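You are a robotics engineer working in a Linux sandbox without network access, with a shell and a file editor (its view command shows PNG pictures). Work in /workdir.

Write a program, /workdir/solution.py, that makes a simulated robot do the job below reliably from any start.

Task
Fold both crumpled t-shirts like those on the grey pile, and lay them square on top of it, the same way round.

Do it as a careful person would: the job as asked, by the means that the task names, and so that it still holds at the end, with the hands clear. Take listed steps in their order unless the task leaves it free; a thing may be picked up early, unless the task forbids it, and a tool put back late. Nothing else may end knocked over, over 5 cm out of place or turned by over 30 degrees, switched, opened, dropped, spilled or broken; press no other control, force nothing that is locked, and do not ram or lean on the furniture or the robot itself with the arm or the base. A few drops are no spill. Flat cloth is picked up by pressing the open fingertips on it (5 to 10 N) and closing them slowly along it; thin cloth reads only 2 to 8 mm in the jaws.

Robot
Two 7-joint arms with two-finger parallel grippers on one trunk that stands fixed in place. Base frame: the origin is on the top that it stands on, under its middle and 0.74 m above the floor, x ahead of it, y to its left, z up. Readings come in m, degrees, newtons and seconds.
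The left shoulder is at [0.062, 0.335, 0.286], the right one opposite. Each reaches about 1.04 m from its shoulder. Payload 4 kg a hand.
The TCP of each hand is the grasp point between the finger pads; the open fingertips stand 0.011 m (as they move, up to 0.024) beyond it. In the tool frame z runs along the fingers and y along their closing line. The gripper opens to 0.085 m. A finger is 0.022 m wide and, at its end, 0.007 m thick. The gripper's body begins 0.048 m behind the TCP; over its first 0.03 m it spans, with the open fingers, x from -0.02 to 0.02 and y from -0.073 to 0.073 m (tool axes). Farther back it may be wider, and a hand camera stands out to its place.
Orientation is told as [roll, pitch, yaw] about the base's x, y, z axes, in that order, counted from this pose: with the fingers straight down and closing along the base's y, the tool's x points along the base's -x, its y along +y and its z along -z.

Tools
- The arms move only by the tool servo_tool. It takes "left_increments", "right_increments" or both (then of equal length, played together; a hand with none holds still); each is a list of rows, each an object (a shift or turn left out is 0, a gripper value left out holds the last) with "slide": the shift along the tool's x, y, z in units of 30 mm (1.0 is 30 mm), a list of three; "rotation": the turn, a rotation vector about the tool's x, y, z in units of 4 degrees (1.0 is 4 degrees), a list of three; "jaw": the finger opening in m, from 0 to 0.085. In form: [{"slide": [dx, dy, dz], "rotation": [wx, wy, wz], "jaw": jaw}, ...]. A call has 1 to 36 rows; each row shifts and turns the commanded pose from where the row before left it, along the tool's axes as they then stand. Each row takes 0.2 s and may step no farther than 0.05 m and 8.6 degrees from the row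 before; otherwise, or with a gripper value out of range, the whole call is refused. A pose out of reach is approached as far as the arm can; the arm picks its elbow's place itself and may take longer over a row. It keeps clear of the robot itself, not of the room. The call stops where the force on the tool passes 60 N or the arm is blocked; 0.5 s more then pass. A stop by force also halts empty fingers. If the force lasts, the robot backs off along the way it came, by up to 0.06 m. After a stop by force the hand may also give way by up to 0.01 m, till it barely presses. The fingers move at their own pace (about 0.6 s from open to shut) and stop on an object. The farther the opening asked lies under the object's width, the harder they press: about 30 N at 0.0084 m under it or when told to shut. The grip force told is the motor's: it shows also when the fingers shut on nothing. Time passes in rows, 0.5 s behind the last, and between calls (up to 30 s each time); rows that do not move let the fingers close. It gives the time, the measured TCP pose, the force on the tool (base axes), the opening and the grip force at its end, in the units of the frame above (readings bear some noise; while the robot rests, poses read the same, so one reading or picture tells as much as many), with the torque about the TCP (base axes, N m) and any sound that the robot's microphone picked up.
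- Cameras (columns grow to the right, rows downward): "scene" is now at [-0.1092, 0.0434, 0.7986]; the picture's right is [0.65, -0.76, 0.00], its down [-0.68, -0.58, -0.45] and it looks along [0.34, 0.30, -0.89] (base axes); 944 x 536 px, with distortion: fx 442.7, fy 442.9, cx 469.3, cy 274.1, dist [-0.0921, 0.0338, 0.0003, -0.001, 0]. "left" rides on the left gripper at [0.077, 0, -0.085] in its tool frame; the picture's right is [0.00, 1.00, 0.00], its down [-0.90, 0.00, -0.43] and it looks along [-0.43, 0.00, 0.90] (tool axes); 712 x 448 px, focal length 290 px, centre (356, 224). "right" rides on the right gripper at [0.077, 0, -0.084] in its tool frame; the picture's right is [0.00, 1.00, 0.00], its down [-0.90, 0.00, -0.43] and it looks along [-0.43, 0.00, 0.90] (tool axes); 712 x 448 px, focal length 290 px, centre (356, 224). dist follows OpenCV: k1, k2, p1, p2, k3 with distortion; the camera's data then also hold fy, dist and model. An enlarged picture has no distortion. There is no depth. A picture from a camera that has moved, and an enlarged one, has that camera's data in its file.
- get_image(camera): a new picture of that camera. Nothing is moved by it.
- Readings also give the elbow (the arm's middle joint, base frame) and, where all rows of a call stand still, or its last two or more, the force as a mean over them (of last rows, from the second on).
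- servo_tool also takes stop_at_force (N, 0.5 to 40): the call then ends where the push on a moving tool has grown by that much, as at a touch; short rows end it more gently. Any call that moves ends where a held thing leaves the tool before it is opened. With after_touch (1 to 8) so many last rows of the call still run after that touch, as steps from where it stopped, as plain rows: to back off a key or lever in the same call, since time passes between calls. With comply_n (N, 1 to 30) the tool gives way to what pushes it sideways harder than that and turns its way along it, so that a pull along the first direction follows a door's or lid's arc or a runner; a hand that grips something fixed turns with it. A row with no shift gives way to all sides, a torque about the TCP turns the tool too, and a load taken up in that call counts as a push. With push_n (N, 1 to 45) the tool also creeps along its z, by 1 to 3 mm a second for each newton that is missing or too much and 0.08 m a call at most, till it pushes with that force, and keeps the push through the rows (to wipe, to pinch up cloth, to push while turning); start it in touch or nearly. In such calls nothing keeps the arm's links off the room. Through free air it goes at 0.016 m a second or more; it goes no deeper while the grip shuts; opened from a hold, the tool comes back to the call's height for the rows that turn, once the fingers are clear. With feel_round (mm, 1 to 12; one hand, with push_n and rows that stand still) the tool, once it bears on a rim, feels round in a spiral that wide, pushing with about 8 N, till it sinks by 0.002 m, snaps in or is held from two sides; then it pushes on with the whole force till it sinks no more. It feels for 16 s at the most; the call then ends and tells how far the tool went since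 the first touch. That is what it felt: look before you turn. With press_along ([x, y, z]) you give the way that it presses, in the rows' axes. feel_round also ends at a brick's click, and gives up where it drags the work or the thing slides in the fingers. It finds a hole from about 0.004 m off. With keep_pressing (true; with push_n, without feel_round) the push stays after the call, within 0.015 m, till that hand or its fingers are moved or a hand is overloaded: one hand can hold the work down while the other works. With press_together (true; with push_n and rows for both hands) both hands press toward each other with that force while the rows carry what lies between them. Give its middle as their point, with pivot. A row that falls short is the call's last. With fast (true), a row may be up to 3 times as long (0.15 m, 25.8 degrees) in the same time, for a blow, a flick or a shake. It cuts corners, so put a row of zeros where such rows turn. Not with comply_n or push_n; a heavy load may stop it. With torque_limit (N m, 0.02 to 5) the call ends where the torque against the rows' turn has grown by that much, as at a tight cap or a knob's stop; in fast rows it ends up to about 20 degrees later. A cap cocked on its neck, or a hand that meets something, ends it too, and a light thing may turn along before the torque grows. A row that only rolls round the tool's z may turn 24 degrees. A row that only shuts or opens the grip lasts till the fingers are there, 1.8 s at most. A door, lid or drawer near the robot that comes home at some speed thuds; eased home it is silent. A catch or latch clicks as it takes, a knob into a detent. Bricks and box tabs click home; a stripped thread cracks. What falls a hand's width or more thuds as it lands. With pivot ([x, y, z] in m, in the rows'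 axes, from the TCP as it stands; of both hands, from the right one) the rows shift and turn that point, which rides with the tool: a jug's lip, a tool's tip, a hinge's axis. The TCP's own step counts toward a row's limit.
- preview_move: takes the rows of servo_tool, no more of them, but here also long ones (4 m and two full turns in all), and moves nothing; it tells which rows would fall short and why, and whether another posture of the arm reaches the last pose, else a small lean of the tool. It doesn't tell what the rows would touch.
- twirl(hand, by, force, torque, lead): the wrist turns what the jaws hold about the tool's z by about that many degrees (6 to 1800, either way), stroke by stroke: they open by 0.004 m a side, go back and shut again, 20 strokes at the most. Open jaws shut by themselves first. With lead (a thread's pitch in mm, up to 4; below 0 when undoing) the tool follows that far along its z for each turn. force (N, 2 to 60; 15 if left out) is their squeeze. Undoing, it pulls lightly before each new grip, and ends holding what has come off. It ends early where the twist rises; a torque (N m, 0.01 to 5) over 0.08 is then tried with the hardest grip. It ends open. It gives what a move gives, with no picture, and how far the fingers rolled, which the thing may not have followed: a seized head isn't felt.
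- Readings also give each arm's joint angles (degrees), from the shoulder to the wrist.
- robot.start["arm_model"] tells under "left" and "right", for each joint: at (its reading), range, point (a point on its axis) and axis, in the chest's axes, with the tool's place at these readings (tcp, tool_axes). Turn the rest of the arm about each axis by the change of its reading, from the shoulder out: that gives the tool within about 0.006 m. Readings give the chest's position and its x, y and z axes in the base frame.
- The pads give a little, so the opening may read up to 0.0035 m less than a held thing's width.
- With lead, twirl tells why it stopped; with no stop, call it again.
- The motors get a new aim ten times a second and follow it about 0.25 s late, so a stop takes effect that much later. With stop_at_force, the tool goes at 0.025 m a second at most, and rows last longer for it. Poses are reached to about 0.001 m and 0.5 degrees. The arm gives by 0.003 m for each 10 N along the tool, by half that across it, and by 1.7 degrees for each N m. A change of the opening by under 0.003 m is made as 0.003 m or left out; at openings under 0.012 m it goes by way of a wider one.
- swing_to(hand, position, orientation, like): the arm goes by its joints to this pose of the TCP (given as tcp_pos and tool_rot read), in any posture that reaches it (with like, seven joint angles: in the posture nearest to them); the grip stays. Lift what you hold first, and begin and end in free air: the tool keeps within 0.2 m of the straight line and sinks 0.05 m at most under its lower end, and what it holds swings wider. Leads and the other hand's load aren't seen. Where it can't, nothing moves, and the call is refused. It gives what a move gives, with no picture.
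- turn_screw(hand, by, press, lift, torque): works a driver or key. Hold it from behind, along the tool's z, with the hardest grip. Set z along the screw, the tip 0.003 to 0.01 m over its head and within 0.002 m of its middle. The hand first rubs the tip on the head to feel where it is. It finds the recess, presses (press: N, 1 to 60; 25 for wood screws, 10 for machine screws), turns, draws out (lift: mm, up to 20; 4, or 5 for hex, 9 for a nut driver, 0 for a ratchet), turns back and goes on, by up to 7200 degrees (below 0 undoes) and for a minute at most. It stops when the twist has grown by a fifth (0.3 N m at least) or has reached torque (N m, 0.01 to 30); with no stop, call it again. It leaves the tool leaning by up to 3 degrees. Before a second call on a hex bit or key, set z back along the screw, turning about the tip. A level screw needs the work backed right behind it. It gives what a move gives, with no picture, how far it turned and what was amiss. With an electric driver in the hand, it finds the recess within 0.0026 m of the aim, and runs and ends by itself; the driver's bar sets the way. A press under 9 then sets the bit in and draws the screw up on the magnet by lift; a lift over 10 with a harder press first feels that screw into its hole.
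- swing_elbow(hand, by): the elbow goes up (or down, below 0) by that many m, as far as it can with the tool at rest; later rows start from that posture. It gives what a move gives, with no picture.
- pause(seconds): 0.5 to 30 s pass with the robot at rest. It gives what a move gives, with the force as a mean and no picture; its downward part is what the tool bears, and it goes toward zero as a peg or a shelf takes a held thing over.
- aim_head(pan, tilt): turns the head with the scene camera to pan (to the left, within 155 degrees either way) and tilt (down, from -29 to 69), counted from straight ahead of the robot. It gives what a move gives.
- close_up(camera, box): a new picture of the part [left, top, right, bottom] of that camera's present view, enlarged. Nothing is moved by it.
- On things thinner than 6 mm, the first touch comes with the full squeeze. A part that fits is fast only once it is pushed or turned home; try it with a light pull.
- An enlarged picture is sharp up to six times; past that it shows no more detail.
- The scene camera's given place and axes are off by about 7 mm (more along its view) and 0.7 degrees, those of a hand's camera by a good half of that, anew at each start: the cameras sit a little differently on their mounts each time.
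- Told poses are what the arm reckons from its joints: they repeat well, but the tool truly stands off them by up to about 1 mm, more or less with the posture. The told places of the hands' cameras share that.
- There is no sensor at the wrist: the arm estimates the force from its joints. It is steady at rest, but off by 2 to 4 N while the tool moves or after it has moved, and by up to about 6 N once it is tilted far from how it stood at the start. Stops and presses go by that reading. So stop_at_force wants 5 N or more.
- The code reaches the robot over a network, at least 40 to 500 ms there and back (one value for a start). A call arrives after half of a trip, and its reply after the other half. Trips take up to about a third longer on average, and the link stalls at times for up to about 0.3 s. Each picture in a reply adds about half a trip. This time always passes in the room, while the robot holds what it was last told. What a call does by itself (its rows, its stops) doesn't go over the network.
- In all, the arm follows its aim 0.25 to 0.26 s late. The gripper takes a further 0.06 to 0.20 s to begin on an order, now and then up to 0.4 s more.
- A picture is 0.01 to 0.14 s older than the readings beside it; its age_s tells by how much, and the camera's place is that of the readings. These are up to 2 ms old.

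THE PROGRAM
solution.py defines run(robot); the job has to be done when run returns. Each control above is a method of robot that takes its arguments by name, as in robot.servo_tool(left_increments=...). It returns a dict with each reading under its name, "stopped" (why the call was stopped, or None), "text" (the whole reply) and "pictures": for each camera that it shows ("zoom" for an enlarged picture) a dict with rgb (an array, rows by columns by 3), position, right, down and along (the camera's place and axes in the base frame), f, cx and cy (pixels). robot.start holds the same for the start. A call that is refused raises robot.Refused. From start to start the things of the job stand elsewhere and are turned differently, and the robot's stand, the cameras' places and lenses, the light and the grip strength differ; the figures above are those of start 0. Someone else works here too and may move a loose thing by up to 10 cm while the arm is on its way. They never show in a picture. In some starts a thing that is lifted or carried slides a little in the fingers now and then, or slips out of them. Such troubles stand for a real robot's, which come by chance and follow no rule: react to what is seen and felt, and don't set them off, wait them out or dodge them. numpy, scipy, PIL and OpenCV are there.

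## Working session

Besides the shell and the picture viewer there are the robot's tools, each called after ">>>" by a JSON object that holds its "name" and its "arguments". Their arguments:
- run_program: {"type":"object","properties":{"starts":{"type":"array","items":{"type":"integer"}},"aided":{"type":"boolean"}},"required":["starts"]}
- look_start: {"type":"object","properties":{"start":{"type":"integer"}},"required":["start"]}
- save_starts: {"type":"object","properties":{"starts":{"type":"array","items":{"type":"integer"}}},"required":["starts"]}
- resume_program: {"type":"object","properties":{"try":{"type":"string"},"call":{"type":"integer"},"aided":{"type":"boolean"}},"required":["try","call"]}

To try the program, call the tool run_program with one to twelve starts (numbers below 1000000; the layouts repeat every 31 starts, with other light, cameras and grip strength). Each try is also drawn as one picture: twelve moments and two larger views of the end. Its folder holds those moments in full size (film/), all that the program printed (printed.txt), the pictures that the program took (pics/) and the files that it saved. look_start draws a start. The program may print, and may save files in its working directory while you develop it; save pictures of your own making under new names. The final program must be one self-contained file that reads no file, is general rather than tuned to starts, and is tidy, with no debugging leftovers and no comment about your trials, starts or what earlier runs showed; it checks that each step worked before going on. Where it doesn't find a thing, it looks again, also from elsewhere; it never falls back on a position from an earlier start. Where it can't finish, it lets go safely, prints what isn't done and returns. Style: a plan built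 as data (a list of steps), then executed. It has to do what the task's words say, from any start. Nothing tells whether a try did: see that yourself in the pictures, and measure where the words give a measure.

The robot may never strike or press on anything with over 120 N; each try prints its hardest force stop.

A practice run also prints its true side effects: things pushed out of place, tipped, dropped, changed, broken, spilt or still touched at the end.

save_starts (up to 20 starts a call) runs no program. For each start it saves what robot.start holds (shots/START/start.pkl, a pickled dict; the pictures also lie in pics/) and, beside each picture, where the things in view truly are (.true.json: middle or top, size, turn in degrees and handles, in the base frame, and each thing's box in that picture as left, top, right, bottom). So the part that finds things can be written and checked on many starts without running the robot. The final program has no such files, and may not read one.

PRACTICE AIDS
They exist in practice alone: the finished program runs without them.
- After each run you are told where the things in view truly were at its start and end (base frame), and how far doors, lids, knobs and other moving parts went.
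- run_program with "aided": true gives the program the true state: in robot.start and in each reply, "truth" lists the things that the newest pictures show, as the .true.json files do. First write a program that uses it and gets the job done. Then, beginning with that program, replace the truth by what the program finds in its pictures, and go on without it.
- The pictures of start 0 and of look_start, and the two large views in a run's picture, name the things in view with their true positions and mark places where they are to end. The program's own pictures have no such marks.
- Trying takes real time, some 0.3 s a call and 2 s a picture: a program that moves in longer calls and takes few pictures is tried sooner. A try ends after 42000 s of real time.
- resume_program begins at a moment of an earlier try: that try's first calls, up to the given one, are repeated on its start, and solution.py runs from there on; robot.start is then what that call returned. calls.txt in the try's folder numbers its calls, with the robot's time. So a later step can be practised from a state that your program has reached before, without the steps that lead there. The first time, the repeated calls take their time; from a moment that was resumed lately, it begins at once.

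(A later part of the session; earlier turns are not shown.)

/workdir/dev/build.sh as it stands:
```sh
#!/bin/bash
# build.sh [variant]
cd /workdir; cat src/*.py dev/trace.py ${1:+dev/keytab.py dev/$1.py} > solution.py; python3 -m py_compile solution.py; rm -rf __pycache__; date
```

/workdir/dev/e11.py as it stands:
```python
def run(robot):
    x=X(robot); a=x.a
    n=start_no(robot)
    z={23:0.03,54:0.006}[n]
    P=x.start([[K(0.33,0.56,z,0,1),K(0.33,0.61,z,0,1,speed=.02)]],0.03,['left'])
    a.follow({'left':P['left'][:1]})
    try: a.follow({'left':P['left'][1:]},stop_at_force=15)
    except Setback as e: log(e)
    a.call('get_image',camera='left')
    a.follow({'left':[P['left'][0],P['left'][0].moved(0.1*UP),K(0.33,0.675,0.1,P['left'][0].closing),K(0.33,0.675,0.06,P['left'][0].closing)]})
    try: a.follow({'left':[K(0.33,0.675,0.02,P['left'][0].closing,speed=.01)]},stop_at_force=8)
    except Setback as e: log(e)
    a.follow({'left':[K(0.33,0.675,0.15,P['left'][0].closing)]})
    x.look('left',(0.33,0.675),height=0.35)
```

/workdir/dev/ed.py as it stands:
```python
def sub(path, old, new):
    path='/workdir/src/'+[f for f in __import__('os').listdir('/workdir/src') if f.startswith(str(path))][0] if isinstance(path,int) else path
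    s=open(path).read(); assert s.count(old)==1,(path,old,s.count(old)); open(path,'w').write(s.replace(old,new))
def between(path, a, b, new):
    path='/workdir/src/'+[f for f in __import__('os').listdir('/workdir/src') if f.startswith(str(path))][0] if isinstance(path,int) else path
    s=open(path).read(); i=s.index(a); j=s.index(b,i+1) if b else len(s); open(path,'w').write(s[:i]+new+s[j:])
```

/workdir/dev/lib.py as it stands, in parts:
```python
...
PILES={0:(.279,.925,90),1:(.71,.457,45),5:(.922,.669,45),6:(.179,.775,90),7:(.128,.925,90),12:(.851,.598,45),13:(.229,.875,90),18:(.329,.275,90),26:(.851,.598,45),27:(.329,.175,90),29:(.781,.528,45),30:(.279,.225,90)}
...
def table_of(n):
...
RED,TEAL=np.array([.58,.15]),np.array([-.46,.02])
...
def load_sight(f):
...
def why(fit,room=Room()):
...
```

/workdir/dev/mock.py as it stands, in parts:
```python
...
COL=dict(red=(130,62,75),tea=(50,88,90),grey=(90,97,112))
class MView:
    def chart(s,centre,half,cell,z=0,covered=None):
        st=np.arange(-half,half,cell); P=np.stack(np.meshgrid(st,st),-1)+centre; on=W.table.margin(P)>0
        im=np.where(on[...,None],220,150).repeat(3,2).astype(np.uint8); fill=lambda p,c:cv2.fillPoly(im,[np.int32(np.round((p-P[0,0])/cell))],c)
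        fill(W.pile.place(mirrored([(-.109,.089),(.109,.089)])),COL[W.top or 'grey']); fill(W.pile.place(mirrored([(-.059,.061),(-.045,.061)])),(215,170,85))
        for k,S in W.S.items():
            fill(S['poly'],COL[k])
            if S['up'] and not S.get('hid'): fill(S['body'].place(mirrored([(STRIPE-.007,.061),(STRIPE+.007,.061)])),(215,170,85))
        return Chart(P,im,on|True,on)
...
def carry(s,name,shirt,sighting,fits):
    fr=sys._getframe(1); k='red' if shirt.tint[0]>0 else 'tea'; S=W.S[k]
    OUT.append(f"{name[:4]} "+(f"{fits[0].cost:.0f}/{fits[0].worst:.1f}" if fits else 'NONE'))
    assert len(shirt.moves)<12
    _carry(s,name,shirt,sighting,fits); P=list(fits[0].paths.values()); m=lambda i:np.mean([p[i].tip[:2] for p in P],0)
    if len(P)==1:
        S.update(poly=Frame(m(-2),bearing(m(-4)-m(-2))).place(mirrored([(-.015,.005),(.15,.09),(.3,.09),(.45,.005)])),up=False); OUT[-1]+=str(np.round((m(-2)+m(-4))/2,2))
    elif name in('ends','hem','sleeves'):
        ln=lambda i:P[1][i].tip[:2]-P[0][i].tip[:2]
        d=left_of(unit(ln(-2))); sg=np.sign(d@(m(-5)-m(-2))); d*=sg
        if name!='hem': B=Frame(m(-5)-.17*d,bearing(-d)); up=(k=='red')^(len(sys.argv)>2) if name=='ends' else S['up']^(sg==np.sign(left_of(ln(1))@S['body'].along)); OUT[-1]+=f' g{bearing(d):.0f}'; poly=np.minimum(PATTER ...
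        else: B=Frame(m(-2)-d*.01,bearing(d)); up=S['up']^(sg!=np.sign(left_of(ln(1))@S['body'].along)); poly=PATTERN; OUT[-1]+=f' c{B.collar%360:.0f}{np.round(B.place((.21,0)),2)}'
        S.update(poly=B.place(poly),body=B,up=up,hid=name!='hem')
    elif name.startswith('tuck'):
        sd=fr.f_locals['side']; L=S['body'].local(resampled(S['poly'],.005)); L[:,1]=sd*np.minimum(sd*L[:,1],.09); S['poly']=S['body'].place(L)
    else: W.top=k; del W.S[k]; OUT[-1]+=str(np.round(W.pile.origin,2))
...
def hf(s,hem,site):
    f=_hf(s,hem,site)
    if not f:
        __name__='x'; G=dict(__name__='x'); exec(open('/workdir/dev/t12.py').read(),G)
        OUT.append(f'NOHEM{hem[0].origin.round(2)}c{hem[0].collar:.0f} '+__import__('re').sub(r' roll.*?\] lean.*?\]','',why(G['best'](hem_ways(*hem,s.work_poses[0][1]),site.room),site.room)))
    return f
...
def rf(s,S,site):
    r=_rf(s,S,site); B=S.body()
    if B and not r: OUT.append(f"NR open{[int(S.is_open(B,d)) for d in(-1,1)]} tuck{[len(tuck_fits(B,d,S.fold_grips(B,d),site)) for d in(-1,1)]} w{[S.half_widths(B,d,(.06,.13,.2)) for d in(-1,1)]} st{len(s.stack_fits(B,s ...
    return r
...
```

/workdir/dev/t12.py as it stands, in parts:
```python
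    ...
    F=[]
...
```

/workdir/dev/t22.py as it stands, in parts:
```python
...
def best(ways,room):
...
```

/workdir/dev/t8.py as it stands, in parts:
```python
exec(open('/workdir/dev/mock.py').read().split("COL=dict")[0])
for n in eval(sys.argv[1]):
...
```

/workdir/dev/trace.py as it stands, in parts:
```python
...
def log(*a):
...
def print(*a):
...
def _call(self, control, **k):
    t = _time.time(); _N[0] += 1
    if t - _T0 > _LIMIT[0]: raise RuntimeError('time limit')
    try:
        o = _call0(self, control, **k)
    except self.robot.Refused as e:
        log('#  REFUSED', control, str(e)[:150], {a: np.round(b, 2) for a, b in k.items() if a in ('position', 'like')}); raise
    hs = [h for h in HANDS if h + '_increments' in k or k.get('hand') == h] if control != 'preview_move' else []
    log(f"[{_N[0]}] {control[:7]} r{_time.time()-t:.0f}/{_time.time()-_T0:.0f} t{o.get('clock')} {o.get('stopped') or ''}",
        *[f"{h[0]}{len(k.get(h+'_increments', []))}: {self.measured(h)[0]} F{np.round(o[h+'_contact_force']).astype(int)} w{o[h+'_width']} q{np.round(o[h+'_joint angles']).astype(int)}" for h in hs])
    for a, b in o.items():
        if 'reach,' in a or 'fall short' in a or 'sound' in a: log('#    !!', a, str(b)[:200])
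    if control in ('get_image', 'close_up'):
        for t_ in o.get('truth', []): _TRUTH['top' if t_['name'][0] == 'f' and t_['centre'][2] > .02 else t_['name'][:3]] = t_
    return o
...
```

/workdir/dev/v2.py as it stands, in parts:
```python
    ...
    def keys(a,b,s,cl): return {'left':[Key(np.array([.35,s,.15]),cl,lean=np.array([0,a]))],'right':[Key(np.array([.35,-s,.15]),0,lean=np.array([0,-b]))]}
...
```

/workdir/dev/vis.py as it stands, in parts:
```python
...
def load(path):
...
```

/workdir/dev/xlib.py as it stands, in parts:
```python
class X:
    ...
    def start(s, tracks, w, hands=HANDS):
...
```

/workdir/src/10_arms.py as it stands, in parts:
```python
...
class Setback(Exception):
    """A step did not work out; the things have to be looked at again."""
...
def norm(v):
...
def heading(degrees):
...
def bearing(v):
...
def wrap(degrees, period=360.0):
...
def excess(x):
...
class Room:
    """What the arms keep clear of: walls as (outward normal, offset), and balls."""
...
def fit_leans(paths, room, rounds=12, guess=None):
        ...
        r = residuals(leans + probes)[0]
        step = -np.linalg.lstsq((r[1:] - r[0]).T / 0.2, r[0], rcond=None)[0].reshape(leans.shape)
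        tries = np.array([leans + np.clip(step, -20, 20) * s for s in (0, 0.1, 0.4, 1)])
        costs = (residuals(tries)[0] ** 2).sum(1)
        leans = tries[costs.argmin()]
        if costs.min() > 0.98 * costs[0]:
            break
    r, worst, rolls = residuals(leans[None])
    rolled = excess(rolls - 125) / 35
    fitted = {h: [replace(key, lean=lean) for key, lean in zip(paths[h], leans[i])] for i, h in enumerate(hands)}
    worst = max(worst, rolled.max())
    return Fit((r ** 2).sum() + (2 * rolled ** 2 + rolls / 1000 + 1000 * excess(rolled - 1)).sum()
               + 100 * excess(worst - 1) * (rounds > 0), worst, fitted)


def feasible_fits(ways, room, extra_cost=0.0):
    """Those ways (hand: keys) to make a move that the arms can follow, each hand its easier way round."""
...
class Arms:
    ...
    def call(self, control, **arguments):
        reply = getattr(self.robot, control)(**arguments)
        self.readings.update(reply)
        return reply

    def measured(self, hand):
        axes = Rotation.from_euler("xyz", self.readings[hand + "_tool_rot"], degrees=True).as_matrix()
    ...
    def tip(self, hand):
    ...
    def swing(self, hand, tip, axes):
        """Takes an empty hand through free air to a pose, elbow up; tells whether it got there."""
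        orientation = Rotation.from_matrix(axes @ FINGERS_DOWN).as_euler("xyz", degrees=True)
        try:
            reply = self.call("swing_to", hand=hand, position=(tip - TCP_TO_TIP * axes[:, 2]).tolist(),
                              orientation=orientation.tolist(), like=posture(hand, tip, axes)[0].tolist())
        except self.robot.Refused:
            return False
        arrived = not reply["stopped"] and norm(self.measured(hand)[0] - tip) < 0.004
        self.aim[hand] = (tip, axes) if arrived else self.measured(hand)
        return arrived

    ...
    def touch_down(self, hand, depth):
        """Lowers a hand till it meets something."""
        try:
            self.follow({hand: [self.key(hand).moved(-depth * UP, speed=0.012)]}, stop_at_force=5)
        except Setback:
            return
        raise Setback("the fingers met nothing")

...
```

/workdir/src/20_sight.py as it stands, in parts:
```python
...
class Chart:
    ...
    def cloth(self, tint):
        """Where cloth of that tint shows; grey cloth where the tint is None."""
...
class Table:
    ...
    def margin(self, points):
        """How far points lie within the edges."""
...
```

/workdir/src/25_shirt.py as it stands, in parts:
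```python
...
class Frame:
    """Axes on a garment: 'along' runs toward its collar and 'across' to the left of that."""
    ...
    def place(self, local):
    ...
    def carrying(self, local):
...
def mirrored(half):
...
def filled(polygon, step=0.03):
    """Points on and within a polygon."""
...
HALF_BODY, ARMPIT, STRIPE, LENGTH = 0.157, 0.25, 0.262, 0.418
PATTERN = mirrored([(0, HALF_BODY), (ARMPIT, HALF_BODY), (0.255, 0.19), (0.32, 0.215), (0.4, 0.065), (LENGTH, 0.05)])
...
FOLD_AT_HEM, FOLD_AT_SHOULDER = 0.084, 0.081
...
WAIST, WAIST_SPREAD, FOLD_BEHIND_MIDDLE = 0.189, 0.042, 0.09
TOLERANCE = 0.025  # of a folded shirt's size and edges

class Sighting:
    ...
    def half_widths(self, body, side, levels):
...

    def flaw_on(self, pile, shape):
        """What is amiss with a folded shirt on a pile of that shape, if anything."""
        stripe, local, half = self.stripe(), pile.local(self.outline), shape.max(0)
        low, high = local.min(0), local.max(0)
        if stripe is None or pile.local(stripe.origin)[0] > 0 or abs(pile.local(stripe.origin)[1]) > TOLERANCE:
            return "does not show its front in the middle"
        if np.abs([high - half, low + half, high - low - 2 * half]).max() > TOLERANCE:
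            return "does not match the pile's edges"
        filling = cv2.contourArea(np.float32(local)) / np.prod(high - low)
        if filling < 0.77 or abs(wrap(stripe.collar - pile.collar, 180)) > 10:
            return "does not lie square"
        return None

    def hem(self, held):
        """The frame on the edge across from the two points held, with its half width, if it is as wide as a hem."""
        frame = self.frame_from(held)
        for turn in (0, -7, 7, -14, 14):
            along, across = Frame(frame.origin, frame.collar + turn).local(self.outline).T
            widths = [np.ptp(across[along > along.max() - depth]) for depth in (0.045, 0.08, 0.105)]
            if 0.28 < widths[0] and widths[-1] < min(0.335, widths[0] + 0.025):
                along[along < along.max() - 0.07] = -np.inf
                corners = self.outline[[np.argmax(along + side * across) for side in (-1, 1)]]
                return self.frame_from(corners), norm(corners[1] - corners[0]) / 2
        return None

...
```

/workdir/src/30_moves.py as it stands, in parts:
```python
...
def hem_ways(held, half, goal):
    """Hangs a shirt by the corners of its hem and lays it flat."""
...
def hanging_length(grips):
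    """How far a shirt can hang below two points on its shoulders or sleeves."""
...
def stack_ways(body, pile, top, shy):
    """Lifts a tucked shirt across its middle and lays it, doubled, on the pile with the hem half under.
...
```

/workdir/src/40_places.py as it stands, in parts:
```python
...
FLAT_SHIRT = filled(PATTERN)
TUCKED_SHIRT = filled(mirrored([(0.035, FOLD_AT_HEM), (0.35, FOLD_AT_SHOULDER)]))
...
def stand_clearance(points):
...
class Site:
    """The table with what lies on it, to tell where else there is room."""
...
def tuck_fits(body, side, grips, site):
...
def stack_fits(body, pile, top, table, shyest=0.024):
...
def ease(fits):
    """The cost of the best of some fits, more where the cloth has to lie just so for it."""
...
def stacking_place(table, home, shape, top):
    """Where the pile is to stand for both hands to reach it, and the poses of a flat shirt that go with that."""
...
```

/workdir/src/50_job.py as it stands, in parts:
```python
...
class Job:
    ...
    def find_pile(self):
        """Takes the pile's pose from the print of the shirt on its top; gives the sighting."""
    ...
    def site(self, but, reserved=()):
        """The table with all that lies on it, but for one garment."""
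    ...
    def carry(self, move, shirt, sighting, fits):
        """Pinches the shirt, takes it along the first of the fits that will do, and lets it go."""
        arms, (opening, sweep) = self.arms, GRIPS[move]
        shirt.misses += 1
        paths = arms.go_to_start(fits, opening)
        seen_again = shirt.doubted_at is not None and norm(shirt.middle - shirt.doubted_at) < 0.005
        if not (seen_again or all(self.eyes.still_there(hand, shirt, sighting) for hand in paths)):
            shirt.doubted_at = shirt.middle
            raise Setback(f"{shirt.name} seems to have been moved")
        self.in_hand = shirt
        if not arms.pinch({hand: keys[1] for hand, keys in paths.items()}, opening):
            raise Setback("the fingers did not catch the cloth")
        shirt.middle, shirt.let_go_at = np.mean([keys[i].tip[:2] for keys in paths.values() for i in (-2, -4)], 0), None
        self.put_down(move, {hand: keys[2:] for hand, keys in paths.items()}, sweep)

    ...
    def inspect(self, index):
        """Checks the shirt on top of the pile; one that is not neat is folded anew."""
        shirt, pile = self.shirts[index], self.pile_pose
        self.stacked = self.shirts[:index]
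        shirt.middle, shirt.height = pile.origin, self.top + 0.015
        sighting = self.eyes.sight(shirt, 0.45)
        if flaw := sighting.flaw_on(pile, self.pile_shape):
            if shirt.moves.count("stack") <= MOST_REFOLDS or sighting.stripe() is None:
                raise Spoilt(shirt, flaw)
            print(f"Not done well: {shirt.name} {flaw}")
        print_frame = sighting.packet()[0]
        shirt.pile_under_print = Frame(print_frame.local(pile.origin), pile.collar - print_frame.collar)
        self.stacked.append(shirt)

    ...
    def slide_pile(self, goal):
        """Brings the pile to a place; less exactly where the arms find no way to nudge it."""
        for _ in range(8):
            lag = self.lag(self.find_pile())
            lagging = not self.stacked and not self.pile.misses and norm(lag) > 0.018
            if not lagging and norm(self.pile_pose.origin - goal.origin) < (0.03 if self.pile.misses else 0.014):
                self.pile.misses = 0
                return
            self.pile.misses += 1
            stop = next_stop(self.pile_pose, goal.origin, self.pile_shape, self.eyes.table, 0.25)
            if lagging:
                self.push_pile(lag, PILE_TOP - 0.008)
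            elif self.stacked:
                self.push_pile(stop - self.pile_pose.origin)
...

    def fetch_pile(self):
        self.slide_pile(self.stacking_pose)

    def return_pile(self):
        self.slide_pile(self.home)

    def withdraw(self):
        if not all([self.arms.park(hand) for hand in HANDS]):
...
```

>>> {"name": "run_program", "arguments": {"starts": [44,38,32,109], "aided": true}}

```text
start 44: the program ran to its end; ended at 113 s after 31 calls; force stops 0; side effects: none; picture: runs/037_start44/film.png
truly, at the start (base frame, m): red t-shirt middle [0.258, -0.068, 0.026], its own corners (two of the hem, then the upper outer ends) [[0.24, -0.063, 0.001], [0.28, -0.117, 0.001], [0.306, -0.15, 0.005], [0.184, -0.003, 0.001]], the middle of its top edge [0.272, -0.182, 0.001], 24% lying open; teal t-shirt middle [0.182, 0.589, 0.026], its own corners (two of the hem, then the upper outer ends) [[0.194, 0.575, 0.001], [0.192, 0.642, 0.001], [0.19, 0.684, 0.005], [0.204, 0.493, 0.001]], the middle of its top edge [0.237, 0.69, 0.001], 24% lying open; folded grey t-shirt middle [0.229, 0.875, 0.031], turned 91.0 degrees; folded grey t-shirt middle [0.23, 0.883, 0.01], turned 89.0 degrees
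truly, at the end (base frame, m): red t-shirt middle [0.258, -0.068, 0.026], its own corners (two of the hem, then the upper outer ends) [[0.24, -0.063, 0.001], [0.28, -0.117, 0.001], [0.306, -0.15, 0.005], [0.184, -0.003, 0.001]], the middle of its top edge [0.272, -0.182, 0.001], 24% lying open; teal t-shirt middle [0.182, 0.589, 0.026], its own corners (two of the hem, then the upper outer ends) [[0.194, 0.575, 0.001], [0.192, 0.642, 0.001], [0.19, 0.684, 0.005], [0.204, 0.493, 0.001]], the middle of its top edge [0.237, 0.69, 0.001], 24% lying open; folded grey t-shirt middle [0.229, 0.875, 0.031], turned 91.0 degrees; folded grey t-shirt middle [0.23, 0.883, 0.01], turned 89.0 degrees

start 38: the program ran to its end; ended at 120 s after 33 calls; force stops 0; side effects: none; picture: runs/037_start38/film.png
truly, at the start (base frame, m): red t-shirt middle [0.172, -0.002, 0.026], its own corners (two of the hem, then the upper outer ends) [[0.153, 0.001, 0.001], [0.198, -0.048, 0.001], [0.227, -0.079, 0.005], [0.092, 0.057, 0.001]], the middle of its top edge [0.196, -0.114, 0.001], 24% lying open; teal t-shirt middle [0.091, 0.634, 0.026], its own corners (two of the hem, then the upper outer ends) [[0.109, 0.627, 0.001], [0.075, 0.685, 0.001], [0.053, 0.721, 0.005], [0.157, 0.56, 0.001]], the middle of its top edge [0.091, 0.749, 0.001], 24% lying open
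truly, at the end (base frame, m): red t-shirt middle [0.172, -0.002, 0.026], its own corners (two of the hem, then the upper outer ends) [[0.153, 0.001, 0.001], [0.198, -0.048, 0.001], [0.227, -0.079, 0.005], [0.092, 0.057, 0.001]], the middle of its top edge [0.196, -0.114, 0.001], 24% lying open; teal t-shirt middle [0.091, 0.634, 0.026], its own corners (two of the hem, then the upper outer ends) [[0.109, 0.627, 0.001], [0.075, 0.685, 0.001], [0.053, 0.721, 0.005], [0.157, 0.56, 0.001]], the middle of its top edge [0.091, 0.749, 0.001], 24% lying open; folded grey t-shirt middle [0.129, 0.925, 0.031], turned 91.0 degrees; folded grey t-shirt middle [0.13, 0.933, 0.01], turned 89.0 degrees

start 32: the program ran to its end; ended at 110 s after 31 calls; force stops 0; side effects: none; picture: runs/037_start32/film.png
truly, at the start (base frame, m): red t-shirt middle [0.108, -0.145, 0.026], its own corners (two of the hem, then the upper outer ends) [[0.107, -0.126, 0.001], [0.068, -0.181, 0.001], [0.043, -0.215, 0.005], [0.149, -0.055, 0.001]], the middle of its top edge [0.003, -0.191, 0.001], 24% lying open; teal t-shirt middle [0.5, 0.221, 0.026], its own corners (two of the hem, then the upper outer ends) [[0.507, 0.203, 0.001], [0.527, 0.267, 0.001], [0.539, 0.307, 0.005], [0.489, 0.122, 0.001]], the middle of its top edge [0.585, 0.298, 0.001], 24% lying open
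truly, at the end (base frame, m): red t-shirt middle [0.108, -0.145, 0.026], its own corners (two of the hem, then the upper outer ends) [[0.107, -0.126, 0.001], [0.068, -0.181, 0.001], [0.043, -0.215, 0.005], [0.149, -0.055, 0.001]], the middle of its top edge [0.003, -0.191, 0.001], 24% lying open; teal t-shirt middle [0.5, 0.221, 0.026], its own corners (two of the hem, then the upper outer ends) [[0.507, 0.203, 0.001], [0.527, 0.267, 0.001], [0.539, 0.307, 0.005], [0.489, 0.122, 0.001]], the middle of its top edge [0.585, 0.298, 0.001], 24% lying open; folded grey t-shirt middle [0.71, 0.457, 0.031], turned 46.0 degrees; folded grey t-shirt middle [0.716, 0.462, 0.01], turned 44.0 degrees

start 109: the program ran to its end; ended at 129 s after 41 calls; force stops 0; side effects: none; picture: runs/037_start109/film.png
truly, at the start (base frame, m): red t-shirt middle [0.245, 0.043, 0.026], its own corners (two of the hem, then the upper outer ends) [[0.245, 0.062, 0.001], [0.203, 0.009, 0.001], [0.177, -0.024, 0.005], [0.29, 0.131, 0.001]], the middle of its top edge [0.138, 0.001, 0.001], 24% lying open; teal t-shirt middle [0.768, 0.434, 0.026], its own corners (two of the hem, then the upper outer ends) [[0.773, 0.416, 0.001], [0.799, 0.478, 0.001], [0.815, 0.517, 0.005], [0.749, 0.337, 0.001]], the middle of its top edge [0.86, 0.503, 0.001], 24% lying open
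truly, at the end (base frame, m): red t-shirt middle [0.245, 0.043, 0.026], its own corners (two of the hem, then the upper outer ends) [[0.245, 0.062, 0.001], [0.203, 0.009, 0.001], [0.177, -0.024, 0.005], [0.29, 0.131, 0.001]], the middle of its top edge [0.138, 0.001, 0.001], 24% lying open; teal t-shirt middle [0.768, 0.434, 0.026], its own corners (two of the hem, then the upper outer ends) [[0.773, 0.416, 0.001], [0.799, 0.478, 0.001], [0.815, 0.517, 0.005], [0.749, 0.337, 0.001]], the middle of its top edge [0.86, 0.503, 0.001], 24% lying open; folded grey t-shirt middle [0.922, 0.669, 0.031], turned 46.0 degrees; folded grey t-shirt middle [0.929, 0.674, 0.01], turned 44.0 degrees
```

```bash
cd /workdir && export OMP_NUM_THREADS=1 && python3 dev/t21.py '037*'; grep -h '^#' runs/037*/log.txt | cut -c1-200; python3 - <<'EOF'
exec(open('dev/ed.py').read())
sub('dev/mock.py',"B=Frame(m(-5)-.17*d,bearing(-d))","Lh=hanging_length([p[1].tip[:2] for p in P]); rn=Lh-(np.interp(P[0][-3].tip[2],(.11,.2,.27),(.045,.12,.2))-norm(m(-3)-m(-2))); B=Frame(m(-2)+rn*d,bearing(-d))")
sub('dev/mock.py',"OUT[-1]+=f' g{bearing(d):.0f}'; poly=np.minimum(PATTERN,[norm(m(-5)-m(-2))-.145,1])","OUT[-1]+=f' g{bearing(d):.0f} r{rn:.2f}'; poly=np.minimum(PATTERN,[rn+.025,1])")
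sub('dev/mock.py',"len(s.stack_fits(B,s.stacking_pose))","len(stack_fits(B,s.stacking_pose,s.top,site.table,.012))")
EOF
(timeout 560 python3 dev/mock.py 7,1,28 > /tmp/m1.txt 2>&1 &) ; timeout 560 python3 dev/mock.py 6,0,5 ; cat /tmp/m1.txt
```

```text
109 size 216 177 u  51   0 | 041f err  -1   3 a1
32 size 213 178 u  48  -4 | 031f err  -4   0 a1
38 size 211 178 u  48  -7 | 033f err  -4  -5 a1
44 size 215 181 u  50  -4 | 031f err  -2  -2 a1
# {'scene': array([0., 0., 0.]), 'left': array([-0.   , -0.005, -0.001]), 'right': array([0.011, 0.003, 0.001])}
# 41 r84 end
# {'scene': array([0., 0., 0.]), 'left': array([0.002, 0.004, 0.001]), 'right': array([-0.003, -0.   ,  0.   ])}
# 31 r68 end
# {'scene': array([0., 0., 0.]), 'left': array([-0.001,  0.001,  0.   ]), 'right': array([0.002, 0.007, 0.002])}
# 33 r75 end
# {'scene': array([0., 0., 0.]), 'left': array([-0.007,  0.003,  0.001]), 'right': array([0.006, 0.006, 0.002])}
# 31 r71 end
6 1s 11  File "/workdir/src/50_job.py", line 52, in calibrate
    self.eyes.calibrate(hand, min(self.shirts, key=lambda shirt: norm(shirt.middle - parked_pose(hand)[0][:2])))
    ~~~~~~~~~~~~~~~~~~~^^^^^^^^^^^^^^^^^^^^^^^^^^^^^^^^^^^^^^^^^^^^^^^^^^^^^^^^^^^^^^^^^^^^^^^^^^^^^^^^^^^^^^^^^
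  File "/workdir/src/35_eyes.py", line 98, in calibrate
    self.offsets[hand] += view.axes @ at(middles[1] - middles[2], 0) / 2
                          ^^^^^^^^^
AttributeError: 'MView' object has no attribute 'axes'
 FAIL
0 1s 11  File "/workdir/src/50_job.py", line 52, in calibrate
    self.eyes.calibrate(hand, min(self.shirts, key=lambda shirt: norm(shirt.middle - parked_pose(hand)[0][:2])))
    ~~~~~~~~~~~~~~~~~~~^^^^^^^^^^^^^^^^^^^^^^^^^^^^^^^^^^^^^^^^^^^^^^^^^^^^^^^^^^^^^^^^^^^^^^^^^^^^^^^^^^^^^^^^^
  File "/workdir/src/35_eyes.py", line 98, in calibrate
    self.offsets[hand] += view.axes @ at(middles[1] - middles[2], 0) / 2
                          ^^^^^^^^^
AttributeError: 'MView' object has no attribute 'axes'
 FAIL
5 1s 13  File "/workdir/src/50_job.py", line 52, in calibrate
    self.eyes.calibrate(hand, min(self.shirts, key=lambda shirt: norm(shirt.middle - parked_pose(hand)[0][:2])))
    ~~~~~~~~~~~~~~~~~~~^^^^^^^^^^^^^^^^^^^^^^^^^^^^^^^^^^^^^^^^^^^^^^^^^^^^^^^^^^^^^^^^^^^^^^^^^^^^^^^^^^^^^^^^^
  File "/workdir/src/35_eyes.py", line 98, in calibrate
    self.offsets[hand] += view.axes @ at(middles[1] - middles[2], 0) / 2
                          ^^^^^^^^^
AttributeError: 'MView' object has no attribute 'axes'
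 FAIL
7 1s 13  File "/workdir/src/50_job.py", line 52, in calibrate
    self.eyes.calibrate(hand, min(self.shirts, key=lambda shirt: norm(shirt.middle - parked_pose(hand)[0][:2])))
    ~~~~~~~~~~~~~~~~~~~^^^^^^^^^^^^^^^^^^^^^^^^^^^^^^^^^^^^^^^^^^^^^^^^^^^^^^^^^^^^^^^^^^^^^^^^^^^^^^^^^^^^^^^^^
  File "/workdir/src/35_eyes.py", line 98, in calibrate
    self.offsets[hand] += view.axes @ at(middles[1] - middles[2], 0) / 2
                          ^^^^^^^^^
AttributeError: 'MView' object has no attribute 'axes'
 FAIL
1 1s 11  File "/workdir/src/50_job.py", line 52, in calibrate
    self.eyes.calibrate(hand, min(self.shirts, key=lambda shirt: norm(shirt.middle - parked_pose(hand)[0][:2])))
    ~~~~~~~~~~~~~~~~~~~^^^^^^^^^^^^^^^^^^^^^^^^^^^^^^^^^^^^^^^^^^^^^^^^^^^^^^^^^^^^^^^^^^^^^^^^^^^^^^^^^^^^^^^^^
  File "/workdir/src/35_eyes.py", line 98, in calibrate
    self.offsets[hand] += view.axes @ at(middles[1] - middles[2], 0) / 2
                          ^^^^^^^^^
AttributeError: 'MView' object has no attribute 'axes'
 FAIL
28 1s 13  File "/workdir/src/50_job.py", line 52, in calibrate
    self.eyes.calibrate(hand, min(self.shirts, key=lambda shirt: norm(shirt.middle - parked_pose(hand)[0][:2])))
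    ~~~~~~~~~~~~~~~~~~~^^^^^^^^^^^^^^^^^^^^^^^^^^^^^^^^^^^^^^^^^^^^^^^^^^^^^^^^^^^^^^^^^^^^^^^^^^^^^^^^^^^^^^^^^
  File "/workdir/src/35_eyes.py", line 98, in calibrate
    self.offsets[hand] += view.axes @ at(middles[1] - middles[2], 0) / 2
                          ^^^^^^^^^
AttributeError: 'MView' object has no attribute 'axes'
 FAIL
```

```bash
cd /workdir && export OMP_NUM_THREADS=1 && sed -i 's/^class MView:/class MView:\n    axes=np.eye(3)/' dev/mock.py; (timeout 570 python3 dev/mock.py 7,1,28 > /tmp/m1.txt 2>&1 &) ; timeout 570 python3 dev/mock.py 6,0,5 ; sleep 5; cat /tmp/m1.txt
```

```text
6 140s 256 haul 15/0.7[-0.19  0.69] | haul 5/0.6[0.21 0.08] | ends 8/0.3 g-0 r0.19 | hem 3/0.6 c90[0.24 0.03] | slee 10/0.6 g-0 r0.19 | tuck 2/0.2 | tuck 0/0.1 | tow l0/0.0 | stac 10/0.5[0.23 0.55] | haul 6/0.8[0.26 0.2 ] | ends 8/0.3 g0 r0.19 | pus l16/0.8 END
0 290s 271 haul 6/0.7[-0.22  0.62] | haul 2/0.7[0.33 0.08] | ends 3/0.1 g0 r0.27 | hem 3/0.7 c105[0.28 0.03] | slee 7/0.5 g61 r0.34 | hem 4/1.0 c105[0.29 0.  ] | tuck 1/0.1 | tuck 0/0.0 | tow l0/0.0 | stac 7/0.4[0.33 0.47] | haul 17/0.7[0.3  0.08] | ends 4/0.2 g0 r0.27 | stac 6/0.4[0.33 0.47] | pus l2/0.5 | pus l3/0.5 END
5 102s 248 haul 6/0.4[0.34 0.6 ] | haul 2/0.2[0.34 0.12] | ends 2/0.1 g-15 r0.31 | hem 2/0.4 c135[0.36 0.18] | slee 10/0.9 g60 r0.29 | hem 4/0.6 c135[0.36 0.18] | tuck 1/0.1 | tuck 0/0.1 | tow l0/0.4 | tow l0/0.0 | stac 6/0.2[0.67 0.34] | ends 7/0.4 g-45 r0.31 | hem 2/0.3 c135[0.36 0.18] | tuck 1/0.2 | stac 7/0.2[0.67 0.34] | pus l0/0.1 | pus l0/0.0 END
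7 70s 195 haul 25/0.9[-0.19  0.63] | haul 7/0.7[0.24 0.17] | ends 12/0.4 g0 r0.19 | hem 3/0.5 c270[0.22 0.03] | slee 18/0.7 g-0 r0.19 | hem 3/0.4 c270[0.22 0.03] | NR open[1, 1] tuck[1, 1] w[array([0.157, 0.156, 0.157]), array([0.128, 0.127, 0.126])] st0 c271 | slee 14/0.7 g-3 r0.19 | hem 3/0.6 c270[0.22 0.03] | NR open[1, 1] tuck[1, 1] w[array([0.157, 0.157, 0.157]), array([0.125, 0.125, 0.125])] st0 c270 | ends 13/0.7 g-0 r0.19 | hem 3/0.4 | LOOP FAIL
1 99s 237 haul 7/0.4[0.34 0.6 ] | haul 2/0.2[0.34 0.12] | ends 2/0.1 g-15 r0.31 | hem 2/0.4 c135[0.36 0.18] | slee 10/0.9 g60 r0.29 | hem 4/0.6 c135[0.36 0.18] | tuck 1/0.1 | tuck 0/0.1 | tow l0/0.0 | stac 6/0.2[0.67 0.35] | ends 7/0.4 g-45 r0.31 | hem 2/0.3 c135[0.36 0.18] | tuck 1/0.2 | stac 7/0.2[0.67 0.35] | pus l0/0.1 | pus NONE | ! the arms find no way to  END
28 119s 223 haul 4/0.3[ 0.27 -0.19] | ends 3/0.3 g-0 r0.31 | hem 5/0.4 c270[ 0.35 -0.21] | slee 10/0.6 g-62 r0.25 | hem 7/1.0 c270[ 0.35 -0.21] | tuck 2/0.4 | tuck 0/0.0 | stac 8/0.5[0.33 0.19] | haul 5/0.6[ 0.33 -0.28] | ends 2/0.3 g-0 r0.31 END
```

```bash
cd /workdir && export OMP_NUM_THREADS=1 && cat > dev/t23.py <<'EOF'
__name__='x'; exec(open('/workdir/dev/t22.py').read())
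n=int(sys.argv[1]); T=table_of(n); T.offsets[0]+=float(sys.argv[2]); H=Frame(np.array(PILES[n][:2]),PILES[n][2]+91); R=Room(T.walls); sh=filled(mirrored([(-.114,.096),(.114,.096)]))
SP,WP=stacking_place(T,H,sh,.065); print(SP.origin,[(round(float(c),1),b.origin,b.collar) for c,b in WP])
W=lambda f:re.sub(r' lean.*?\]','',why(f,R))
for b in (WP[0][1],Frame(np.array([WP[0][1].origin[0],-.18]),90)):
    for d in ((0,0),(0,.025),(0,-.025),(.015,0)):
        print(b.collar,d,round(stand_clearance(Frame(SP.origin+d,SP.collar).place(sh)),3),W(best(stack_ways(b,Frame(SP.origin+d,SP.collar),.065,0),R)))
EOF
python3 dev/t23.py 7 0.008
```

```text
[0.222 0.55 ] [(0.0, array([ 0.146, -0.232]), 75)]
75 (0, 0) 0.084 11.3/0.62 l cam@1.0=0.4 roll[-33 -26 -30 -37 -43 -51  -9  -9  -9 -15 -29 -35 -41] ; r fix4@1.0=0.6 roll[-120 -144 -126 -113  -88  -49    6   26   29   31   31   35   26] ; gap b14@5.5=0.024
75 (0, 0.025) 0.107 12.0/0.62 l cam@1.0=0.4 roll[-33 -26 -30 -37 -42 -48  -4  -7  -7 -13 -29 -36 -41] ; r fix4@1.0=0.6 roll[-120 -144 -125 -112  -87  -45    9   26   29   31   30   34   24] ; gap b14@5.5=0.019
75 (0, -0.025) 0.061 12.3/0.64 l cam@1.0=0.4 roll[-33 -26 -30 -37 -43 -53 -14  -8  -8 -14 -27 -33 -40] ; r fix4@1.0=0.6 roll[-121 -145 -126 -114  -89  -54    2   25   27   29   32   36   27] ; gap b15@8.5=0.016
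75 (0.015, 0) 0.09 10.6/0.62 l cam@1.0=0.4 roll[-33 -26 -30 -38 -43 -49 -12 -11 -10 -16 -30 -37 -42] ; r fix4@1.0=0.6 roll[-120 -144 -125 -112  -88  -50    2   24   27   29   30   35   26] ; gap b13@7.0=0.026
90 (0, 0) 0.084 94.5/1.73 l cam@1.0=1.7 roll[-30 -19 -24 -41 -46 -53  -4 -10  -9 -15 -29 -35 -41] ; r fix4@1.0=1.3 roll[-90 -75 -79 -97 -74 -28  11  27  29  31  31  35  26] ; gap b14@5.5=0.019
90 (0, 0.025) 0.107 95.0/1.73 l cam@1.0=1.7 roll[-30 -19 -24 -41 -46 -49  -1  -8  -8 -14 -29 -37 -41] ; r fix4@1.0=1.3 roll[-90 -75 -79 -97 -73 -23  13  27  29  31  30  34  24] ; gap b14@5.5=0.017
90 (0, -0.025) 0.061 95.5/1.73 l cam@1.0=1.7 roll[-30 -19 -24 -41 -47 -57  -6  -6  -5 -12 -27 -33 -40] ; r fix4@1.0=1.3 roll[-90 -75 -79 -97 -74 -35  10  26  28  30  32  36  27] ; gap b15@8.5=0.016
90 (0.015, 0) 0.09 93.5/1.73 l cam@1.0=1.7 roll[-30 -19 -24 -41 -47 -51  -7 -11 -11 -17 -30 -37 -42] ; r fix4@1.0=1.3 roll[-90 -75 -79 -98 -75 -31   8  25  27  29  30  35  26] ; gap b4@1.0=0.020
```

```bash
cd /workdir && export OMP_NUM_THREADS=1 && cat > dev/t24.py <<'EOF'
__name__='x'; exec(open('/workdir/dev/t22.py').read())
n=7; T=table_of(n); T.offsets[0]=.32; R=Room(T.walls); sh=filled(mirrored([(-.114,.096),(.114,.096)])); SP=Frame(np.array([.225,.55]),181); site=Site(T,[(SP.place(sh),.065)])
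W=lambda f:re.sub(r' roll.*?\] lean.*?\]','',why(f,R))
for c in eval(sys.argv[1]):
  for y in (-.09,-.03,.03,.09):
    x=max(x for x in np.arange(.15,.3,.002) if T.margin(Frame((x,y)-LENGTH/2*heading(c),c).place(TUCKED_SHIRT)).min()>.018); b=Frame((x,y)-LENGTH/2*heading(c),c)
    tk=[ease(tuck_fits(b,s,b.place([(.035,s*FOLD_AT_HEM),(.35,s*FOLD_AT_SHOULDER)]),site)) for s in(-1,1)]
    print(c,y,'x%.3f st%.3f fl%.3f'%(x,stand_clearance(b.place(TUCKED_SHIRT)),stand_clearance(b.place(FLAT_SHIRT))),np.round(tk),'hem %.0f'%ease(feasible_fits(hem_ways(b,HALF_BODY,b),site.room)),W(best(stack_ways(b,SP,.065,0),R)))
EOF
python3 dev/t24.py 90,80 > /tmp/a & python3 dev/t24.py 270,260 ; wait; cat /tmp/a
```

```text
270 -0.09 x0.218 st0.087 fl0.013 [3. 1.] hem inf 323.4/1.27 l j2@4.5=0.7 ; r far@6.0=0.6 ; gap b15@7.0=0.001
270 -0.03 x0.218 st0.088 fl0.013 [2. 0.] hem inf 314.5/1.27 l j2@4.5=0.7 ; r far@6.0=0.6 ; gap b15@7.0=0.001
270 0.03 x0.218 st0.088 fl-0.010 [2. 1.] hem 4 273.3/1.23 l j2@4.5=0.7 ; r far@6.0=0.5 ; gap b15@7.0=0.001
270 0.09 x0.218 st0.051 fl-0.037 [15.  1.] hem inf 348.5/1.29 l near@1.0=1.0 ; r far@6.0=0.5 ; gap b15@7.0=0.001
260 -0.09 x0.190 st0.072 fl-0.002 [3. 2.] hem inf 328.4/1.28 l j2@4.5=0.6 ; r far@6.0=0.6 ; gap b15@7.0=0.001
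260 -0.03 x0.190 st0.062 fl-0.013 [2. 1.] hem 6 307.5/1.26 l fix4@1.0=0.7 ; r cam@1.0=0.6 ; gap b15@7.0=0.001
260 0.03 x0.190 st0.052 fl-0.045 [7. 1.] hem 16 260.9/1.22 l j2@4.5=0.6 ; r cam@1.0=0.6 ; gap b15@7.0=0.001
260 0.09 x0.190 st0.042 fl-0.035 [26.  2.] hem inf 247.2/1.27 l near@1.0=1.3 ; r cam@1.0=0.8 ; gap b15@7.0=0.001
90 -0.09 x0.216 st0.058 fl-0.037 [ 2. 15.] hem inf 33.1/1.02 l j2@7.0=0.1 ; r near@1.0=1.0 ; gap b13@7.0=0.026
90 -0.03 x0.216 st0.086 fl-0.014 [1. 2.] hem 4 49.9/1.03 l j2@7.0=0.1 ; r far@7.0=0.2 ; gap b13@7.0=0.025
90 0.03 x0.216 st0.086 fl0.011 [0. 2.] hem inf 10.0/0.36 l cam@1.0=0.2 ; r fix4@1.0=0.4 ; gap b13@7.0=0.025
90 0.09 x0.216 st0.079 fl0.011 [1. 3.] hem inf 9.8/0.31 l j2@7.0=0.1 ; r far@7.0=0.2 ; gap b13@7.0=0.025
80 -0.09 x0.200 st0.044 fl-0.029 [ 2. 11.] hem inf 253.2/1.22 l j2@5.5=0.2 ; r near@1.0=0.6 ; gap b13@7.0=0.026
80 -0.03 x0.200 st0.072 fl-0.003 [1. 2.] hem 5 11.2/0.66 l cam@1.0=0.4 ; r fix4@1.0=0.6 ; gap b13@7.0=0.026
80 0.03 x0.200 st0.061 fl-0.013 [0. 3.] hem inf 10.7/0.61 l cam@1.0=0.5 ; r fix4@1.0=0.6 ; gap b13@7.0=0.025
80 0.09 x0.200 st0.050 fl-0.024 [ 1. 17.] hem inf 10.1/0.31 l j2@7.0=0.1 ; r far@7.0=0.2 ; gap b13@7.0=0.025
```

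```bash
cd /workdir && export OMP_NUM_THREADS=1 && cat > dev/t25.py <<'EOF'
__name__='x'; exec(open('/workdir/dev/t22.py').read())
M=pickle.load(open('shots/0/start.pkl','rb'))['arm_model']['right']; print(str(M)[:50],[j['range'] for j in M['joints']] if 'joints' in M else M.keys())
n=7; T=table_of(n); T.offsets[0]=.32; R=Room(T.walls); sh=filled(mirrored([(-.114,.096),(.114,.096)])); SP=Frame(np.array([.225,.55]),181); site=Site(T,[(SP.place(sh),.065)])
for y in (-.03,0,.03,.09):
    b=Frame((.216,y)-LENGTH/2*heading(90),90)
    print(y,why(best(hem_ways(Frame(np.array([.29,0]),180),HALF_BODY,b),R),R))
    print('   same',why(best(hem_ways(b,HALF_BODY,b),R),R)[:40], 'stack',why(best(stack_ways(b,SP,.065,0),R),R).split(';')[1][:60])
EOF
python3 dev/t25.py
```

```text
{'at': [45.84, 37.2, -0.87, 52.51, 0.53, 90.26, 13 dict_keys(['at', 'range', 'point', 'axis', 'slides', 'tcp', 'tool_axes'])
-0.03 3.2/0.53 l j2@7.0=0.2 roll[-43 -46 -39  -7  19  44  65  65  54  35  32  31  29] lean[0, 0, 1, 6, 6, 7, 8, 6, 4, 2, 2, 3, 2] ; r near@11.0=0.3 roll[137 136 144 122  77  37   5   6   7  11   5   3   7] lean[0, 0, 1, 5, 5, 8, 14, 12, 9, 16, 27, 30, 26] ; gap b12@6.0=0.029
   same 4.3/0.59 l j2@6.5=0.2 roll[28 29 37 25 1 stack  r far@7.0=0.2 roll[-111 -161 -118  -95  -74  -41    6   26 
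0 13.8/1.03 l j6@6.0=1.0 roll[-42 -42 -32   0  30  58  85  87  77  39  33  31  30] lean[0, 0, 3, 15, 16, 18, 23, 25, 21, 3, 2, 2, 1] ; r fix8@6.0=0.5 roll[137 135 142 119  71  29  -4 -10 -15  14  16  12  11] lean[0, 0, 1, 5, 6, 12, 29, 29, 24, 11, 21, 24, 19] ; gap b12@6.0=0.005
   same 16.3/1.06 l j6@6.0=1.1 roll[29 30 40 30  stack  r fix4@1.0=0.3 roll[-108 -148 -115  -95  -74  -38    6   26
0.03 38.8/1.25 l j6@6.0=1.2 roll[-42 -42 -30   4  36  68  97 101  93  42  34  32  31] lean[0, 0, 5, 21, 24, 28, 36, 37, 31, 4, 2, 2, 1] ; r fix8@6.0=0.4 roll[137 135 142 120  71  29  -6 -12 -17  21  31  27  18] lean[0, 0, 1, 5, 8, 15, 31, 32, 27, 10, 18, 19, 13] ; gap b12@6.0=0.012
   same 41.0/1.28 l j6@6.0=1.3 roll[ 31  31  42  stack  r fix4@1.0=0.4 roll[-107 -137 -113  -95  -74  -35    6   26
0.09 109.1/1.75 l j6@6.0=1.6 roll[-43 -43 -29   7  45  83 117 122 119  52  41  38  35] lean[0, 0, 6, 25, 30, 38, 55, 56, 49, 7, 4, 4, 2] ; r fix0@9.0=1.1 roll[137 136 144 122  72  29 -13 -15 -14  58  68  64  29] lean[0, 0, 1, 6, 10, 22, 42, 42, 36, 24, 20, 17, 11] ; gap b13@6.0=-0.014
   same 104.2/1.71 l j6@6.0=1.7 roll[ 34  36  45 stack  r far@7.0=0.2 roll[-109 -132 -115  -96  -72  -31    6   26 
```

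```bash
cd /workdir && export OMP_NUM_THREADS=1 && python3 -c "
import pickle; print(pickle.load(open('shots/0/start.pkl','rb'))['arm_model']['right']['range'])"; grep -ho 'q\[[^]]*\]' runs/03[125]*/log.txt | tr -d 'q[]' | awk '{a=$7<0?-$7:$7; if(a>150) print int(a/3)*3}' | sort -n | uniq -c | tr '\n' ' '; python3 - <<'EOF'
exec(open('dev/ed.py').read())
sub(10,'excess(rolls - 125) / 35','excess(rolls - 130) / 38')
EOF
for e in 0 0.006; do python3 dev/t23.py 7 $e | head -1 & done; wait;  for e in 0.012 0.018; do python3 dev/t23.py 7 $e | head -1 & done; wait
```

```text
[[-175.0, 175.0], [-126.0, 126.0], [-175.0, 175.0], [2.0, 145.0], [-175.0, 175.0], [-117.0, 117.0], [-175.0, 175.0]]
      5 150       7 153       6 156       1 159 [0.214 0.55 ] [(0.0, array([ 0.22 , -0.239]), 90)]
[0.22 0.55] [(0.0, array([ 0.22 , -0.239]), 90), (2.0, array([ 0.225, -0.269]), 90)]
[0.226 0.55 ] [(0.0, array([ 0.225, -0.239]), 90), (10.1, array([0.225, 0.239]), 270), (1.3, array([ 0.146, -0.262]), 75), (14.5, array([0.146, 0.262]), 285), (1.4, array([ 0.225, -0.269]), 90), (15.0, array([0.146, 0.232]), 285), (14.2, array([0.23 , 0.269]), 270)]
[0.197 0.55 ] [(0.4, array([ 0.23 , -0.239]), 90), (0.0, array([ 0.156, -0.232]), 75), (2.7, array([ 0.146, -0.262]), 75), (1.4, array([ 0.23 , -0.269]), 90)]
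```

```bash
cd /workdir && export OMP_NUM_THREADS=1 && python3 - <<'EOF'
exec(open('dev/ed.py').read())
between(25,'    def flaw_on','    def hem(self','''    def flaw_on(self, pile, shape, tints_below):
        """What is amiss with a folded shirt on a pile of that shape and those tints, if anything."""
        stripe, local, half = self.stripe(), pile.local(self.outline), shape.max(0)
        low, high = local.min(0), local.max(0)
        if stripe is None or pile.local(stripe.origin)[0] > 0 or abs(pile.local(stripe.origin)[1]) > TOLERANCE:
            return "does not show its front in the middle"
        below = ndimage.binary_opening(np.any([self.chart.cloth(tint) for tint in tints_below], 0), iterations=3)
        below = pile.local(self.chart.places[below & (self.table.margin(self.chart.places) > 0)])
        beyond = np.maximum(below - high, low - below).max(1)
        if (np.abs([high - half, low + half, high - low - 2 * half]).max() > TOLERANCE
                or ((TOLERANCE < beyond) & (beyond < TOLERANCE + 0.01)).sum() * self.chart.cell ** 2 > 0.0003):
            return "does not match the pile's edges"
        sides = np.array([self.half_widths(pile, side, np.arange(-0.09, 0.075, 0.01)) for side in (-1, 1)])
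        if (sides.max(1) - np.median(sides, 1)).max() > STICKING_OUT:
            return "sticks out at a side"
        filling = cv2.contourArea(np.float32(local)) / np.prod(high - low)
        if filling < 0.77 or abs(wrap(stripe.collar - pile.collar, 180)) > 10:
            return "does not lie square"
        return None

''')
sub(25,"TOLERANCE = 0.025  # of a folded shirt's size and edges","TOLERANCE, STICKING_OUT = 0.025, 0.015  # what is allowed in a folded shirt")
sub(50,'sighting.flaw_on(pile, self.pile_shape)','sighting.flaw_on(pile, self.pile_shape, [below.tint for below in [self.pile] + self.stacked])')
sub(50,'''        shirt.misses += 1
        paths''','''        opening += 0.01 * min(shirt.misses, 2)
        shirt.misses += 1
        paths''')
sub(50,'''    def fetch_pile(self):
''','''    def fetch_pile(self):
        """Brings the pile within reach of both hands; where someone else has moved it, its place has moved too."""
        left_at = self.pile_pose.origin
        self.find_pile()
        if not self.pile.misses and norm(self.pile_pose.origin - left_at) > 0.03:
            self.home = Frame(self.home.origin + self.pile_pose.origin - left_at, self.home.collar)
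''')
sub(50,'''            self.pile.misses = 0
        raise Setback("the pile does''','''            self.pile.misses = 0
            sighting = self.find_pile()
        raise Setback("the pile does''')
sub(50,'''        for _ in range(8):
            lag = self.lag(self.find_pile())''','''        sighting = self.find_pile()
        for _ in range(8):
            lag = self.lag(sighting)''')
sub(50,'''            self.pile.misses = 0
            sighting = self.find_pile()
''','''            sighting = self.find_pile()
            self.pile.misses = 0
''')
sub(10,'''        reply = getattr(self.robot, control)(**arguments)
        self.readings''','''        try:
            reply = getattr(self.robot, control)(**arguments)
        except self.robot.Refused as refusal:
            raise Setback(f"the robot refused a move: {refusal}") from refusal
        self.readings''')
sub(10,'''        except self.robot.Refused:
            return False''','''        except Setback:
            return False''')
sub('dev/trace.py','except self.robot.Refused as e','except Setback as e')
sub('dev/trace.py',"raise RuntimeError('time limit')","raise TimeoutError('time limit')")
sub('dev/trace.py','[11000]','[14000]')
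EOF
cat > dev/t26.py <<'EOF'
exec(open('/workdir/dev/lib.py').read())
import re
for d in [f for g in sys.argv[1:] for f in sorted(glob.glob('/workdir/runs/'+g))]:
    L=open(d+'/log.txt').read(); fs=sorted(glob.glob(d+'/s*.pkl'))
    for m in re.finditer(r'^# (\d+) r\d+ stack \[\(',L,re.M):
      for f in [f for f in fs if int(f[-8:-4])>int(m[1])+8][:1]:
        S=load_sight(f); G=S.d['truth'].get('top')
        if not G: continue
        P=Frame(np.array(G['centre'][:2]),G['yaw']+91).carrying(Frame((-.003,-.003),0))
        s=np.array([S.half_widths(P,side,np.arange(-.09,.075,.01)) for side in(-1,1)])
        print(d[-11:],m[1],((s.max(1)-np.median(s,1))*1000).round(),S.flaw_on(P,mirrored([(.114,.096)]),[None]+[TEAL]*(S.d['key']=='red')))
EOF
python3 dev/t26.py '03[25]*'; timeout 500 python3 dev/mock.py 7, & timeout 500 python3 dev/mock.py 13, ; wait
```

```text
/032_start0 170 [7. 9.] None
032_start23 140 [8. 8.] None
032_start28 165 [8. 5.] None
035_start32 143 [11.  3.] None
035_start32 284 [11.  2.] does not match the pile's edges
035_start32 588 [12.  4.] does not match the pile's edges
035_start32 850 [11.  2.] None
035_start59 196 [ 9. 13.] None
035_start59 378 [6. 6.] None
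7 53s 262 haul 24/0.9[-0.19  0.63] | haul 7/0.7[0.24 0.17] | ends 12/0.4 g0 r0.19 | hem 3/0.3 c90[ 0.22 -0.03] | slee 17/0.8 g-0 r0.19 | tuck 2/0.3 | tuck 13/0.1 | tow l0/0.0 | stac 11/0.8[0.21 0.55] | haul 10/0.9[0.24 0.17] | pus l22/0.8 | pus l12/0.6 END
13 269s 274 haul 16/0.7[-0.13  0.69] | haul 4/0.5[0.25 0.08] | ends 6/0.1 g-0 r0.19 | hem 3/0.5 c90[0.26 0.03] | slee 13/0.6 g77 r0.31 | hem 6/0.9 c105[0.24 0.06] | tuck 1/0.1 | tow l0/0.0 | stac 7/0.3[0.28 0.52] | haul 6/0.8[0.3  0.14] | ends 5/0.2 g0 r0.23 | tuck 1/0.2 | tuck 0/0.1 | stac 8/0.3[0.28 0.52] | pus r4/0.9 | pus l7/0.5 END
```

```bash
cd /workdir && dev/build.sh
```

```text
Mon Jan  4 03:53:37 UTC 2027
```

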